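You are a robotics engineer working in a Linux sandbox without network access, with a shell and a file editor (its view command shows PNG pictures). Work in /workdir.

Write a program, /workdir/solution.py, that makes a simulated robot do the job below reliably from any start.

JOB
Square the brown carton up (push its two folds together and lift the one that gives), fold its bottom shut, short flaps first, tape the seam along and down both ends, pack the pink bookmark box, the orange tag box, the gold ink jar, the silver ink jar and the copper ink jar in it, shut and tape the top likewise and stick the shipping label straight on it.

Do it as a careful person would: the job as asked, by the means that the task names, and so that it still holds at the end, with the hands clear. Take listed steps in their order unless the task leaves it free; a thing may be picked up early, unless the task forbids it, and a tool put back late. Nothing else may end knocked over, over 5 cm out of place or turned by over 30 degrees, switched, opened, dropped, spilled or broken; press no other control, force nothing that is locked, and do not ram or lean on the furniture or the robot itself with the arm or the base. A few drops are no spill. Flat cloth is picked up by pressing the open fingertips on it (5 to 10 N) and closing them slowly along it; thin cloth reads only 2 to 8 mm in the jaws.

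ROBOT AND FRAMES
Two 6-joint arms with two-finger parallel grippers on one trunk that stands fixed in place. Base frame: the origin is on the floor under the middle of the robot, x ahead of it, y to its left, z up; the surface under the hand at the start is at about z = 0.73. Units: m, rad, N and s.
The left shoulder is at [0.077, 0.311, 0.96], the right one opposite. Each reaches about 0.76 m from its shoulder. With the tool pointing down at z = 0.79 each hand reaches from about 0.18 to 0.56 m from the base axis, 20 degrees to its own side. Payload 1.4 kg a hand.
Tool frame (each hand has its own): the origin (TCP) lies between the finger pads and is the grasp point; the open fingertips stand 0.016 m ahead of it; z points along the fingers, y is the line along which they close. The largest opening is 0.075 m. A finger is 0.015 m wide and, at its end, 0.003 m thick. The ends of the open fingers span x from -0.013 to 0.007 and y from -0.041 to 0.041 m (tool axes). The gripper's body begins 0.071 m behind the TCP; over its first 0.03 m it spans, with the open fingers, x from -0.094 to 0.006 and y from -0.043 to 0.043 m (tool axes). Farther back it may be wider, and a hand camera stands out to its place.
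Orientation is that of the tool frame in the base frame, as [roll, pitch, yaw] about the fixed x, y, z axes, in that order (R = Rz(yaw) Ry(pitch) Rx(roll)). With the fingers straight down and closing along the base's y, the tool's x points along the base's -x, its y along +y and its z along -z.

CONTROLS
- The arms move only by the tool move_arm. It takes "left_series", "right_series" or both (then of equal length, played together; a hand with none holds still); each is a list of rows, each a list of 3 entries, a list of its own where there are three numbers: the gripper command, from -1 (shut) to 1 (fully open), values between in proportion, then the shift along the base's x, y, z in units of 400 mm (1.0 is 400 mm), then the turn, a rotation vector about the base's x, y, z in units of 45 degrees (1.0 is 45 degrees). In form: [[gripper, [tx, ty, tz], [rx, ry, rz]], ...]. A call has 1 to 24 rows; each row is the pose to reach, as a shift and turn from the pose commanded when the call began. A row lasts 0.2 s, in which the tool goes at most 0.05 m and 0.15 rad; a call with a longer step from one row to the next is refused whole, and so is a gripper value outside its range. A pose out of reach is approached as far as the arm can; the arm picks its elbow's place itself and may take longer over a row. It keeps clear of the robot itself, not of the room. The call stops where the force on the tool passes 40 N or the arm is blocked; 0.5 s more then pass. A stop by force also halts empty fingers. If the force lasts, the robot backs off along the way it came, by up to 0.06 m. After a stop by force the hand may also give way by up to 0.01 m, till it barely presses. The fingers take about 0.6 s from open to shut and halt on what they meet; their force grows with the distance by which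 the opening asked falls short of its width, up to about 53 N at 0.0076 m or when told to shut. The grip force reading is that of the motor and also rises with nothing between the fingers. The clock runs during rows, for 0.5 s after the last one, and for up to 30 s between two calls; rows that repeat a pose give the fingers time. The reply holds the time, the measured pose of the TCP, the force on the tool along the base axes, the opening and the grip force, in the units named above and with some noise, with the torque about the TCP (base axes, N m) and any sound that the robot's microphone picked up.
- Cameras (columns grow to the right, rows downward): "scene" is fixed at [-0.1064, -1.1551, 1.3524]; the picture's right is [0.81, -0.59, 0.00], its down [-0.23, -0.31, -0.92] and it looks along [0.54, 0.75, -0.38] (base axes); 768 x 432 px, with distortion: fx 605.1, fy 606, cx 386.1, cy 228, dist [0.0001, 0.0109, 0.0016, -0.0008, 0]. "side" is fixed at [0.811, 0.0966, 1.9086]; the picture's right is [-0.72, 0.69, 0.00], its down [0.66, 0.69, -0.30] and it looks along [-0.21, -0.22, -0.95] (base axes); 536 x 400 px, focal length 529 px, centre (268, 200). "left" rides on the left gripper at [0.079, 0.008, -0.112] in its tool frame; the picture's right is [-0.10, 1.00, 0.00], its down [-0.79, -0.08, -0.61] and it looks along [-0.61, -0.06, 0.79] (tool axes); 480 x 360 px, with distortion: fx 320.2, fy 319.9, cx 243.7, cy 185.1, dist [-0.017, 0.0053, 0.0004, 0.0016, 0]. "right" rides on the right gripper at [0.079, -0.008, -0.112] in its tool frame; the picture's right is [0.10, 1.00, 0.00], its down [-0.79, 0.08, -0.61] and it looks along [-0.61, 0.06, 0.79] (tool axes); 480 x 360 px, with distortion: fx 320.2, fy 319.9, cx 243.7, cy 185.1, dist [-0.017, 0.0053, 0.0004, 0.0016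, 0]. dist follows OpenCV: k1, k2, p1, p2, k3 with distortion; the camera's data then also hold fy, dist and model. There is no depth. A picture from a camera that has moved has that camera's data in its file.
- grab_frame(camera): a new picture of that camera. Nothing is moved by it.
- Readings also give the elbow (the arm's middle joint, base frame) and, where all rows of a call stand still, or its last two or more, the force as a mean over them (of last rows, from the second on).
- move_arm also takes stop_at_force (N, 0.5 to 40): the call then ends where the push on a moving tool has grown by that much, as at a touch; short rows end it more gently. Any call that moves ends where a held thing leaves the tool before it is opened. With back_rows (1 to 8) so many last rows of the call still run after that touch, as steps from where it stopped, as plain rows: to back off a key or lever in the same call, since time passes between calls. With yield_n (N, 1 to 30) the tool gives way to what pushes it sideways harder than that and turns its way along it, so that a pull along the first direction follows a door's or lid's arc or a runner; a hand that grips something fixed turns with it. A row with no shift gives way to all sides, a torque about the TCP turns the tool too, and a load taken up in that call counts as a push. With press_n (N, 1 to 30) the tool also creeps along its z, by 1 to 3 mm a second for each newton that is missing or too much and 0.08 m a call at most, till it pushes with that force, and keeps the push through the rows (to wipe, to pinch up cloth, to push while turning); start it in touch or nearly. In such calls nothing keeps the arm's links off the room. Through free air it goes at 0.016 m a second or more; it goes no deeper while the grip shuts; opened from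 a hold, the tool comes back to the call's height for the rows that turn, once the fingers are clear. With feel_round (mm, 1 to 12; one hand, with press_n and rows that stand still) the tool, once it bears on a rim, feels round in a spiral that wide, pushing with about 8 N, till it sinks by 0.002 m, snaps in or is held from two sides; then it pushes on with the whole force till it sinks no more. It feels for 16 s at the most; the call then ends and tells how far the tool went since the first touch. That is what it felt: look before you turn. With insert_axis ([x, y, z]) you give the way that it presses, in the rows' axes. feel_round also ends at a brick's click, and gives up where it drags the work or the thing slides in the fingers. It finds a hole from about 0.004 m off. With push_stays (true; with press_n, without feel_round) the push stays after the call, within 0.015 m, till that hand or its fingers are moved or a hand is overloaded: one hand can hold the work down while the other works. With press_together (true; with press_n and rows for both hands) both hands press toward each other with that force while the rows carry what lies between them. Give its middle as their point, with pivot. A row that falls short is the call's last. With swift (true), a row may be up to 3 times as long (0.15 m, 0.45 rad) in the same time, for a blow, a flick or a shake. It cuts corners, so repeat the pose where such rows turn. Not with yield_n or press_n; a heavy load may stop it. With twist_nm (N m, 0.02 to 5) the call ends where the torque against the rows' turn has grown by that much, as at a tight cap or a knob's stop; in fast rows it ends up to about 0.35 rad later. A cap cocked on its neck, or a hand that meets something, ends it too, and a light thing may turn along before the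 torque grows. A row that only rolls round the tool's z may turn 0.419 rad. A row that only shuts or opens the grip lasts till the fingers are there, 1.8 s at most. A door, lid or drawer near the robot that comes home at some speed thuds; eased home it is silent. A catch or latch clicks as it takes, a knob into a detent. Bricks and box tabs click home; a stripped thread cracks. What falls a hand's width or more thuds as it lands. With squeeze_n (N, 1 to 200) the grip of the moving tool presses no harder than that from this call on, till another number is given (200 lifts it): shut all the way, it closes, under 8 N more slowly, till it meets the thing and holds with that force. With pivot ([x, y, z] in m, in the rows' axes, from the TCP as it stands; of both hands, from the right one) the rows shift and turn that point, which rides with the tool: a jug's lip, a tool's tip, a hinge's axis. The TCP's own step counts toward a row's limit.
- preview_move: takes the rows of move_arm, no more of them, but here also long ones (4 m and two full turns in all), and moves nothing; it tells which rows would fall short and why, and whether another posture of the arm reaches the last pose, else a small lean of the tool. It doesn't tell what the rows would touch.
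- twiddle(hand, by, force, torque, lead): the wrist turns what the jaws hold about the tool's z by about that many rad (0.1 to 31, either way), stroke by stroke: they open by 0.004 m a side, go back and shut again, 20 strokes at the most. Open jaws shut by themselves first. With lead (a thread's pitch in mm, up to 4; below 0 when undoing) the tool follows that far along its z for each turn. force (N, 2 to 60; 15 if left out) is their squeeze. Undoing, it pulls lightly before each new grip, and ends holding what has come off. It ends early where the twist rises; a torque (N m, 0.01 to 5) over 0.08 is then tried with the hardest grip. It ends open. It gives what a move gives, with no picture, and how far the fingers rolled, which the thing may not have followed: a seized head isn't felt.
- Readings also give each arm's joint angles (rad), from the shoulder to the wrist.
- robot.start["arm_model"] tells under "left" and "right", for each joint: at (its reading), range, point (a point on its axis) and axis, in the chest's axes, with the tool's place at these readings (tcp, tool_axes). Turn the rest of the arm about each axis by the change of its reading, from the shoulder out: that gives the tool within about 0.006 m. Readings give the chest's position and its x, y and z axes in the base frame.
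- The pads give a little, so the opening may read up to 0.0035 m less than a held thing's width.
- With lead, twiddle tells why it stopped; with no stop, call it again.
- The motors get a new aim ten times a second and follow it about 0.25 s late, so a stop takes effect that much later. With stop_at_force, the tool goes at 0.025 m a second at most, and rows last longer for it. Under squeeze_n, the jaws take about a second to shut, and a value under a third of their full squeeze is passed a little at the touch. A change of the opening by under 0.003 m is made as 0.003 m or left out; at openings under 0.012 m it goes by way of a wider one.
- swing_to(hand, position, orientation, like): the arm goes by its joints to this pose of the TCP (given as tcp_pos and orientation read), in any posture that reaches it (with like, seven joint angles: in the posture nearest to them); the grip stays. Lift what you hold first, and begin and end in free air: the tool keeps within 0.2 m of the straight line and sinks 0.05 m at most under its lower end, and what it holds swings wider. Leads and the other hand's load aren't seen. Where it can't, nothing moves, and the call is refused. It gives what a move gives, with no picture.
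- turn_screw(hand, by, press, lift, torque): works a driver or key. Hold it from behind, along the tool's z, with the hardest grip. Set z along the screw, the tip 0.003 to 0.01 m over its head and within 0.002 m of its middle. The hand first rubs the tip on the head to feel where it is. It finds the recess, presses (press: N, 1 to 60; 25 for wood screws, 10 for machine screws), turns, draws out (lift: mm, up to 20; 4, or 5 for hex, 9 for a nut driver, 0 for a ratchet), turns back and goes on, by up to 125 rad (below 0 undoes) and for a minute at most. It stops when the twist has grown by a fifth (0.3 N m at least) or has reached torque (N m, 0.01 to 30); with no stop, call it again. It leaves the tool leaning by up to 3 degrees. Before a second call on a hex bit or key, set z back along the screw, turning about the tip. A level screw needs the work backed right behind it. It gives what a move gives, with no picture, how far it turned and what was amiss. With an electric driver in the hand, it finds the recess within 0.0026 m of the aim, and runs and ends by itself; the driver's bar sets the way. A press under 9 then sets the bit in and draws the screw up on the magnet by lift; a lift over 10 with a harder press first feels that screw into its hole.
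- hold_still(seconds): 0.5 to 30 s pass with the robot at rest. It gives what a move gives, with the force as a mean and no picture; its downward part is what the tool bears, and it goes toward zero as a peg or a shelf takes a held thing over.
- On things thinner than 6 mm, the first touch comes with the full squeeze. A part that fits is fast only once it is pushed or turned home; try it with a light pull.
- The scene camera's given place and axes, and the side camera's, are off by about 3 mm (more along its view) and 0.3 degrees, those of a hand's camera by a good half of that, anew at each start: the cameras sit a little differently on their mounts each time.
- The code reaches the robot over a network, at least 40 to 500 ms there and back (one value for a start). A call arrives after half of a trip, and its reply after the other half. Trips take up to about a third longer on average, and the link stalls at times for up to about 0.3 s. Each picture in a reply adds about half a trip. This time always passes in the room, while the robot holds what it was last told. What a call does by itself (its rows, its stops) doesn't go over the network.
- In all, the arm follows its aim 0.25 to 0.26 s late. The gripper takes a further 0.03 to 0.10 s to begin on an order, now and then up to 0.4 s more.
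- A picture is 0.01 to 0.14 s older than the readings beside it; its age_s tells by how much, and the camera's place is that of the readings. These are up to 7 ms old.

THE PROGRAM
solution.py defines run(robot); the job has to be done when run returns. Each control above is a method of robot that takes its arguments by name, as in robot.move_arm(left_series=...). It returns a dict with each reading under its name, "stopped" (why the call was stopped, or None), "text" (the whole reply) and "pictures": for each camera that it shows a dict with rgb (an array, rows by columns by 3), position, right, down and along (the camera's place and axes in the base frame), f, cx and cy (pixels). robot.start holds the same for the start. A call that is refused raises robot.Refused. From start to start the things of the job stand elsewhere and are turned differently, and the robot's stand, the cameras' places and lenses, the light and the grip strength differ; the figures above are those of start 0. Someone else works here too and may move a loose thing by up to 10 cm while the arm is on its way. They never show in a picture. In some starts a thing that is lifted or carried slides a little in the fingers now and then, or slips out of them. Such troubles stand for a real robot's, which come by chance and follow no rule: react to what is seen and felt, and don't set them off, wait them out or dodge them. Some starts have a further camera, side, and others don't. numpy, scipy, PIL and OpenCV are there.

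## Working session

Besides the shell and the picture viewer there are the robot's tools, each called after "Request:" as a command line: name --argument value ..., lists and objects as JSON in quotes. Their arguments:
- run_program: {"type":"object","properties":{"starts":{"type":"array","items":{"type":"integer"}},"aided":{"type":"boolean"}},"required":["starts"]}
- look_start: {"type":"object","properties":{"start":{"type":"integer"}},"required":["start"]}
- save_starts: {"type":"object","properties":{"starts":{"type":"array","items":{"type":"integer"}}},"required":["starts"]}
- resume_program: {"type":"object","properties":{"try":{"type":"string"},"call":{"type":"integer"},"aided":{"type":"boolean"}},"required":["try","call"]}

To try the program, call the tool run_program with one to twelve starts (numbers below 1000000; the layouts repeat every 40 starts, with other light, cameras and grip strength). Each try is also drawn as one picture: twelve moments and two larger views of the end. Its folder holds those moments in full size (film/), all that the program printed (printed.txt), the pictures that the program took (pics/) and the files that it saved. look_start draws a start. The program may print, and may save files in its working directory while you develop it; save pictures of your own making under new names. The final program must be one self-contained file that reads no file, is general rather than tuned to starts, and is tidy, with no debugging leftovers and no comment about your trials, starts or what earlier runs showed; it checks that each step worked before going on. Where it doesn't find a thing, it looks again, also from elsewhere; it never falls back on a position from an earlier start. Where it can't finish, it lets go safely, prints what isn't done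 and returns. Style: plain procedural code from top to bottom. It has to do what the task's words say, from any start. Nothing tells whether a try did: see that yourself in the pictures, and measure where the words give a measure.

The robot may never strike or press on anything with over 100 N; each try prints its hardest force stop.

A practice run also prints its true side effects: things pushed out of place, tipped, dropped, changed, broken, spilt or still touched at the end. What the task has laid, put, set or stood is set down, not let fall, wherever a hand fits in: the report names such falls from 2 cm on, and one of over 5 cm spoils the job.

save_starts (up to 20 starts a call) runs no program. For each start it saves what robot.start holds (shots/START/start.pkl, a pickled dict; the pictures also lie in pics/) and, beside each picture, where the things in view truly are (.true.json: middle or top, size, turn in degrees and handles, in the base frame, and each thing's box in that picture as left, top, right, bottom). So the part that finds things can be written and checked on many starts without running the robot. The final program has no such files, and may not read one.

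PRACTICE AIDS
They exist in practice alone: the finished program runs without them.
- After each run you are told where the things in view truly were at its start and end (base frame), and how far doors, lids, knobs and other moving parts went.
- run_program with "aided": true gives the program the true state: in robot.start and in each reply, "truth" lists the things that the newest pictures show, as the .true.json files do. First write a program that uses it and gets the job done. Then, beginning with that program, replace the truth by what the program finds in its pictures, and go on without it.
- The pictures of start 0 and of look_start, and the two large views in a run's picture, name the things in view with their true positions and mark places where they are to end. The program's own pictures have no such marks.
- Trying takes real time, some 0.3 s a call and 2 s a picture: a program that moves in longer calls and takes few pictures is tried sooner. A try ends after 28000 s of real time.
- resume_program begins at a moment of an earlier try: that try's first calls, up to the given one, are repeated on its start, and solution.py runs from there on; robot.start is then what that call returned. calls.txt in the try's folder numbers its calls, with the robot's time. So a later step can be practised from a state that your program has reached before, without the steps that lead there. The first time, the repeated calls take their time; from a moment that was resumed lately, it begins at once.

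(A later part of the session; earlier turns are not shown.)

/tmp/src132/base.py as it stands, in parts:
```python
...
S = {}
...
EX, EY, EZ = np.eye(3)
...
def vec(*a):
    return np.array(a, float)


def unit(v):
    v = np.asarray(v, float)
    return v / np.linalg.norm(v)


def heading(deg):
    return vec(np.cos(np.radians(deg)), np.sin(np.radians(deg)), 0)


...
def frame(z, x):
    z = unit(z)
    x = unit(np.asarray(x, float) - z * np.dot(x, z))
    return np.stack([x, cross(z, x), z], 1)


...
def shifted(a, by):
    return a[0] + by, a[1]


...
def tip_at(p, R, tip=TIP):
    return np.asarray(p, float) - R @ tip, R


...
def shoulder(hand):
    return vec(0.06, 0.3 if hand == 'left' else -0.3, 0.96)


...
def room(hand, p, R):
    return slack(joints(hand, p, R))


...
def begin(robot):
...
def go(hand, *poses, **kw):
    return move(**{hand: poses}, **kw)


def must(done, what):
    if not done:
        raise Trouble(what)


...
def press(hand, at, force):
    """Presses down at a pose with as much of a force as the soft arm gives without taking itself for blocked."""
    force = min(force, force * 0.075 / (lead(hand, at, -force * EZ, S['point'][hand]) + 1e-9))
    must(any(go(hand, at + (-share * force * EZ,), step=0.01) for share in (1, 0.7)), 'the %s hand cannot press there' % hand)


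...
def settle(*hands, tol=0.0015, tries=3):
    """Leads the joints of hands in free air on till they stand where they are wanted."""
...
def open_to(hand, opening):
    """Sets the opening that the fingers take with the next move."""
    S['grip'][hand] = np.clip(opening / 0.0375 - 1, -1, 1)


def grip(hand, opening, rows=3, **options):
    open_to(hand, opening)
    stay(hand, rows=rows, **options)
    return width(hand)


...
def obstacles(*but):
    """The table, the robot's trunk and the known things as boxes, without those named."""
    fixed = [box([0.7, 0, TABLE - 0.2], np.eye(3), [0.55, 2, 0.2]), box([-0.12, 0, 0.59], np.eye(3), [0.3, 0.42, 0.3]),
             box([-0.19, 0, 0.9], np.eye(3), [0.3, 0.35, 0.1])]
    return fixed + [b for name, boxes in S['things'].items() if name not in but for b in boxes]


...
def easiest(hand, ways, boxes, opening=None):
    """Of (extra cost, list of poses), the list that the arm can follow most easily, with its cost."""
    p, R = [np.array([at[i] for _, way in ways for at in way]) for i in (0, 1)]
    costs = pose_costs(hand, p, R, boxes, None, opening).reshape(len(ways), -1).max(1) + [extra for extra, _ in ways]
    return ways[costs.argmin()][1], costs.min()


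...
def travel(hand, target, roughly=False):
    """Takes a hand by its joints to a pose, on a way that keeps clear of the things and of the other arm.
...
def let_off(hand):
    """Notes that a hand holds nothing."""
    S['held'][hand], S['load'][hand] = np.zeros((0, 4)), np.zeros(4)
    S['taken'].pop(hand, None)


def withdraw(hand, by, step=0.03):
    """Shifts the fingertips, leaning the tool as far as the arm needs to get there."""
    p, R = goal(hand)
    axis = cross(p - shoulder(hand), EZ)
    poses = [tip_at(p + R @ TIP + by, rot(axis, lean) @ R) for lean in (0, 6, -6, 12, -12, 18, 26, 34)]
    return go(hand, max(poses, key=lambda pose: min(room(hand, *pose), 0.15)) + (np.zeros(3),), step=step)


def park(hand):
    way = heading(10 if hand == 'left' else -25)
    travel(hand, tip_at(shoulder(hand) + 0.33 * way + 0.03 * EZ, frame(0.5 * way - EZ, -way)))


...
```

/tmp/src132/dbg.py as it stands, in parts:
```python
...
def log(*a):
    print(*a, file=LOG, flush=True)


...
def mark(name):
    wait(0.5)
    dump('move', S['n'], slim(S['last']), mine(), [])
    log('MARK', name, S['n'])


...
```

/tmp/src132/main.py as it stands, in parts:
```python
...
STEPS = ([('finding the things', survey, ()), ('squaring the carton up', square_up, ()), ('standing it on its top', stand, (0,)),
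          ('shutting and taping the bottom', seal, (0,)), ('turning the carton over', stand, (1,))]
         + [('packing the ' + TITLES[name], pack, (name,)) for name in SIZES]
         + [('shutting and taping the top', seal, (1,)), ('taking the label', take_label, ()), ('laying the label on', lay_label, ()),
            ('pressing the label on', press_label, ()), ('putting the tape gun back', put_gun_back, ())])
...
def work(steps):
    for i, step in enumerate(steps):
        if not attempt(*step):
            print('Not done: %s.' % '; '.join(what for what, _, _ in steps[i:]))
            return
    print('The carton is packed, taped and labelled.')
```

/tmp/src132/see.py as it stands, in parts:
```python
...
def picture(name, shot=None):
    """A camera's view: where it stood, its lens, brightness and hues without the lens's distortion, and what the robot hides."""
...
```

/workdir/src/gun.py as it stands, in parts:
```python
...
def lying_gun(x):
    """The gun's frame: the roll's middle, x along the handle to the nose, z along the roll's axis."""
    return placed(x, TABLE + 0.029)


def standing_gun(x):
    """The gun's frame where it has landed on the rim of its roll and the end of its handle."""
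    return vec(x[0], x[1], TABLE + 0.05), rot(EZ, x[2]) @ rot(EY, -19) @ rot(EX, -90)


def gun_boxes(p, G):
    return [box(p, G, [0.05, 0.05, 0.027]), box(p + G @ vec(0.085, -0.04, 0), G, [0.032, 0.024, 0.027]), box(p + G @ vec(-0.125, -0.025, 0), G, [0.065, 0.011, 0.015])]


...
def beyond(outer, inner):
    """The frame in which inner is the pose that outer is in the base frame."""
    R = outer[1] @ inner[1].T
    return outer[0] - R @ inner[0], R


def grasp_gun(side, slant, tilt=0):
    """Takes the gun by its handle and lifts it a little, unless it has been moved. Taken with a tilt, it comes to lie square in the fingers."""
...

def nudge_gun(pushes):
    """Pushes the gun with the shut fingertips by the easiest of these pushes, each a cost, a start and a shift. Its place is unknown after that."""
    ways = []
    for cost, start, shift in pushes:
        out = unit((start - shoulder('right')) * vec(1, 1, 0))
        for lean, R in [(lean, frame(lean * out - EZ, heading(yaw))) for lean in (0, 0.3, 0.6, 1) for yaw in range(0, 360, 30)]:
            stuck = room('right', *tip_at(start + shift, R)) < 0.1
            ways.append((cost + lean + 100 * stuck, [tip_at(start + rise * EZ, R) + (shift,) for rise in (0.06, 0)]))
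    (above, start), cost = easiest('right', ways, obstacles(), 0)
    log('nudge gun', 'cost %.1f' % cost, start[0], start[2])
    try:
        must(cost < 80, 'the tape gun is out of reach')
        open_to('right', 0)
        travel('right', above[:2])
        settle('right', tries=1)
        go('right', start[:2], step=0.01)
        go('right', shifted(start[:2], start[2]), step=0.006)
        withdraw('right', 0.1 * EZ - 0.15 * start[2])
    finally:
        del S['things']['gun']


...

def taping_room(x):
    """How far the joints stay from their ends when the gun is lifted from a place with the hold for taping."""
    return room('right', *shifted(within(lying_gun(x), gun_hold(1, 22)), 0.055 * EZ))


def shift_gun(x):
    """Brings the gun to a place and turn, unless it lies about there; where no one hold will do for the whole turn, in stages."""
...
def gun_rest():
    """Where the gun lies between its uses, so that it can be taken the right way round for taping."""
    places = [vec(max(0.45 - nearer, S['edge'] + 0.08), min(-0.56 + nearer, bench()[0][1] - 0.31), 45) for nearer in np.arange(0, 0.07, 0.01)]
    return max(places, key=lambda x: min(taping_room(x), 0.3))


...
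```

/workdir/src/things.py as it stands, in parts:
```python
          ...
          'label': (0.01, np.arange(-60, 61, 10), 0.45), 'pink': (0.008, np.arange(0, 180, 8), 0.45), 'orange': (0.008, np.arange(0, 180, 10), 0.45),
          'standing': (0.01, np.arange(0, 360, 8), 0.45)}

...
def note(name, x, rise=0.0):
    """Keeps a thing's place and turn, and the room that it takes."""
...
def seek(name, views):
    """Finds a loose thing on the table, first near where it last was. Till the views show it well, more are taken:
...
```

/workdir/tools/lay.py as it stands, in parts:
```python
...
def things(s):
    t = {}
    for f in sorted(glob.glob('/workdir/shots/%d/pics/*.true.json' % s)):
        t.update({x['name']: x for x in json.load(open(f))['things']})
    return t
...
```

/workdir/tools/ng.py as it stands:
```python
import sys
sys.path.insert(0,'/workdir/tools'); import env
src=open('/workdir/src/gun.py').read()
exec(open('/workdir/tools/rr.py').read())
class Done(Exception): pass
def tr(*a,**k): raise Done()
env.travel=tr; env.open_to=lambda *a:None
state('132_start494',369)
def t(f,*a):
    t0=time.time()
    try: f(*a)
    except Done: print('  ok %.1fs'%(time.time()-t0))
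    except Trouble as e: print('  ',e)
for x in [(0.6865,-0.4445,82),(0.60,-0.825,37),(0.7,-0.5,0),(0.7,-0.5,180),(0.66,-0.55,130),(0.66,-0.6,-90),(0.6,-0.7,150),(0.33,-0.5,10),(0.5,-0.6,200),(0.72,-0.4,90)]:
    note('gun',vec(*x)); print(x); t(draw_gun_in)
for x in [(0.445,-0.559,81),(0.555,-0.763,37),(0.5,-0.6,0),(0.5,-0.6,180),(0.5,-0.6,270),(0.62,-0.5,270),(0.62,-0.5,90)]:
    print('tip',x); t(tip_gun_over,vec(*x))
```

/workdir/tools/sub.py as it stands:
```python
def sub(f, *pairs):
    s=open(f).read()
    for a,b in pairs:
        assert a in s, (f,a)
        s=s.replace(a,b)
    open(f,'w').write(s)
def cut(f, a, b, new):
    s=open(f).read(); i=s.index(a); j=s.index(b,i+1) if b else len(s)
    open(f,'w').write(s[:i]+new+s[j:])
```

```bash
cd /workdir && python3 - <<'E'
exec(open('tools/sub.py').read())
s=open('src/gun.py').read()
a=s.index('def nudge_gun'); b=s.index('def taping_room')
s=s[:a]+'''def nudge_gun(strokes, force):
    """Moves the gun with the shut fingertips by the easiest of these strokes, each a start and a shift, pressing down with a force. Its place is then unknown."""
    ways = []
    for start, shift in strokes:
        out = unit((start - shoulder('right')) * vec(1, 1, 0))
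        for lean, R in [(lean, frame(lean * out - EZ, heading(yaw))) for lean in (0, 0.4, 0.8, 1.3, 2) for yaw in range(0, 360, 20)]:
            short = room('right', *tip_at(start + shift, R)) < 0.1
            ways.append((lean + 100 * short, [tip_at(start + rise * EZ, R) + (shift,) for rise in (0.04, 0)]))
    (above, (p, R, shift)), cost = easiest('right', ways, obstacles(), 0)
    log('nudge gun', 'cost %.1f' % cost, p, R[:, 2], shift)
    try:
        must(cost < 80, 'the tape gun is out of reach')
        open_to('right', 0)
        travel('right', above[:2])
        settle('right', tries=1)
        press('right', (p, R), force)
        press('right', (p + shift, R), force)
        withdraw('right', 0.08 * EZ - 0.2 * shift)
    finally:
        del S['things']['gun']


def tip_gun_over(x):
    """Tips a gun that stands on edge back onto its plate. Gives about where it comes to lie."""
    p, G = standing_gun(x)
    S['things']['gun'] = gun_boxes(p, G)
    nudge_gun([(p + 0.038 * EZ + gap * G[:, 2], -(gap + 0.035) * G[:, 2]) for gap in (0.05, 0.07)], 0)
    return x - 0.08 * G[:, 2]


def draw_gun_in():
    """Draws a gun that cannot be grasped toward its resting place, pressing on its roll."""
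    p = lying_gun(S['at']['gun'])[0]
    shift = (gun_rest() + 0.04 * EY - p) * vec(1, 1, 0)
    shift *= min(1, 0.13 / np.linalg.norm(shift))
    nudge_gun([(p + 0.034 * EZ + near * unit(shift), shift) for near in (0, 0.025)], 12)
    S['at']['gun'] = S['at']['gun'] + shift


'''+s[b:]
open('src/gun.py','w').write(s)
sub('src/things.py',("'standing': (0.01, np.arange(0, 360, 8), 0.45)}","'standing': (0.01, np.arange(0, 360, 8), 0.47)}"))
E
OMP_NUM_THREADS=1 python3 tools/ng.py
cat > exp/sg.py <<'E'


TRIES = 3


def run(robot):
    begin(robot)
    work(STEPS[:1])
    shift_gun(gun_rest())
    grasp_gun(1, 22) or grasp_gun(1, 22)
    rng = np.random.default_rng(int(1e5 * abs(robot.start['right_tcp_pos'][0])))
    ways = []
    for _ in range(3000):
        x, dz = vec(rng.uniform(0.42, 0.62), rng.uniform(-0.75, -0.5), rng.uniform(0, 360)), rng.uniform(0.008, 0.04)
        end = beyond(shifted(standing_gun(x), dz * EZ), S['hold'])
        ways.append((100 * dz + rng.uniform(0, 2), [end + (x, dz), shifted(end, 0.05 * EZ), shifted(end, -0.05 * end[1][:, 2])]))
    keep = S['held']['right']
    S['held']['right'] = np.zeros((0, 4))
    way, cost = easiest('right', ways, obstacles(), 0.05)
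    S['held']['right'] = keep
    log('STAGE', cost, way[0][2:])
    travel('right', way[1])
    go('right', way[0][:2], step=0.01)
    settle('right', tries=1)
    S['load']['right'] = np.zeros(4)
    grip('right', 0.07)
    let_off('right')
    go('right', way[2], step=0.01)
    withdraw('right', 0.1 * EZ)
    note('gun', way[0][2])
    S['things']['gun'] = gun_boxes(*standing_gun(way[0][2]))
    park('right')
    del S['things']['gun']
    S['slipped'].add('gun')
    mark('staged')
    work([('gun', shift_gun, (gun_rest(),))])
    note('gun', S['at']['gun'])
    p = lying_gun(S['at']['gun'])[0]
    nudge_gun([(p + 0.034 * EZ, vec(0.17, 0.08, 0))], 12)
    S['at']['gun'] = S['at']['gun'] + vec(0.17, 0.08, 0)
    seek('gun', [picture(name) for name in S['fixed']])
    draw_gun_in()
    work([('gun', shift_gun, (gun_rest(),))])
E
./m.sh sg
```

```text
(0.6865, -0.4445, 82)
nudge gun cost 0.8 [ 0.677 -0.443  0.806] [ 0.609 -0.14  -0.781] [-0.126 -0.033  0.   ]
  ok 0.0s
(0.6, -0.825, 37)
nudge gun cost 2.1 [ 0.578 -0.794  0.8  ] [ 0.648 -0.616 -0.447] [-0.059  0.116  0.   ]
  ok 0.0s
(0.7, -0.5, 0)
nudge gun cost 0.8 [ 0.665 -0.499  0.805] [ 0.594 -0.194 -0.781] [-0.13  -0.005  0.   ]
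  ok 0.0s
(0.7, -0.5, 180)
nudge gun cost 0.8 [ 0.665 -0.499  0.805] [ 0.594 -0.194 -0.781] [-0.13  -0.005  0.   ]
  ok 0.0s
(0.66, -0.55, 130)
nudge gun cost 0.8 [ 0.65  -0.547  0.805] [ 0.577 -0.24  -0.781] [-0.128  0.023  0.   ]
  ok 0.0s
(0.66, -0.6, -90)
nudge gun cost 0.8 [ 0.627 -0.587  0.805] [ 0.558 -0.281 -0.781] [-0.12   0.049  0.   ]
  ok 0.0s
(0.6, -0.7, 150)
nudge gun cost 0.8 [ 0.575 -0.676  0.806] [ 0.505 -0.367 -0.781] [-0.084  0.099  0.   ]
  ok 0.0s
(0.33, -0.5, 10)
nudge gun cost 0.0 [ 0.33  -0.501  0.809] [ 0. -0. -1.] [ 0.11 -0.01  0.  ]
  ok 0.0s
(0.5, -0.6, 200)
nudge gun cost 0.4 [ 0.495 -0.598  0.808] [ 0.307 -0.209 -0.928] [-0.06  0.09  0.  ]
  ok 0.0s
(0.72, -0.4, 90)
nudge gun cost 0.8 [ 0.687 -0.408  0.805] [ 0.616 -0.106 -0.781] [-0.121 -0.048  0.   ]
  ok 0.0s
tip (0.445, -0.559, 81)
nudge gun cost 0.0 [ 0.375 -0.549  0.834] [ 0. -0. -1.] [ 0.104 -0.016 -0.   ]
  ok 0.0s
tip (0.555, -0.763, 37)
nudge gun cost 1.3 [ 0.515 -0.715  0.828] [ 0.586 -0.533 -0.61 ] [ 0.051 -0.068 -0.   ]
  ok 0.0s
tip (0.5, -0.6, 0)
nudge gun cost 0.4 [ 0.494 -0.548  0.833] [ 0.323 -0.183 -0.928] [ 0.    -0.085 -0.   ]
  ok 0.0s
tip (0.5, -0.6, 180)
nudge gun cost 0.4 [ 0.495 -0.667  0.833] [ 0.284 -0.239 -0.928] [ 0.     0.105 -0.   ]
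  ok 0.0s
tip (0.5, -0.6, 270)
nudge gun cost 0.4 [ 0.545 -0.596  0.833] [ 0.317 -0.194 -0.928] [-0.085  0.    -0.   ]
  ok 0.0s
tip (0.62, -0.5, 270)
nudge gun cost 1.3 [ 0.679 -0.496  0.828] [ 0.755 -0.24  -0.61 ] [-0.105  0.    -0.   ]
  ok 0.0s
tip (0.62, -0.5, 90)
nudge gun cost 0.8 [ 0.56  -0.497  0.83 ] [ 0.582 -0.228 -0.781] [ 0.085 -0.    -0.   ]
  ok 0.0s
```

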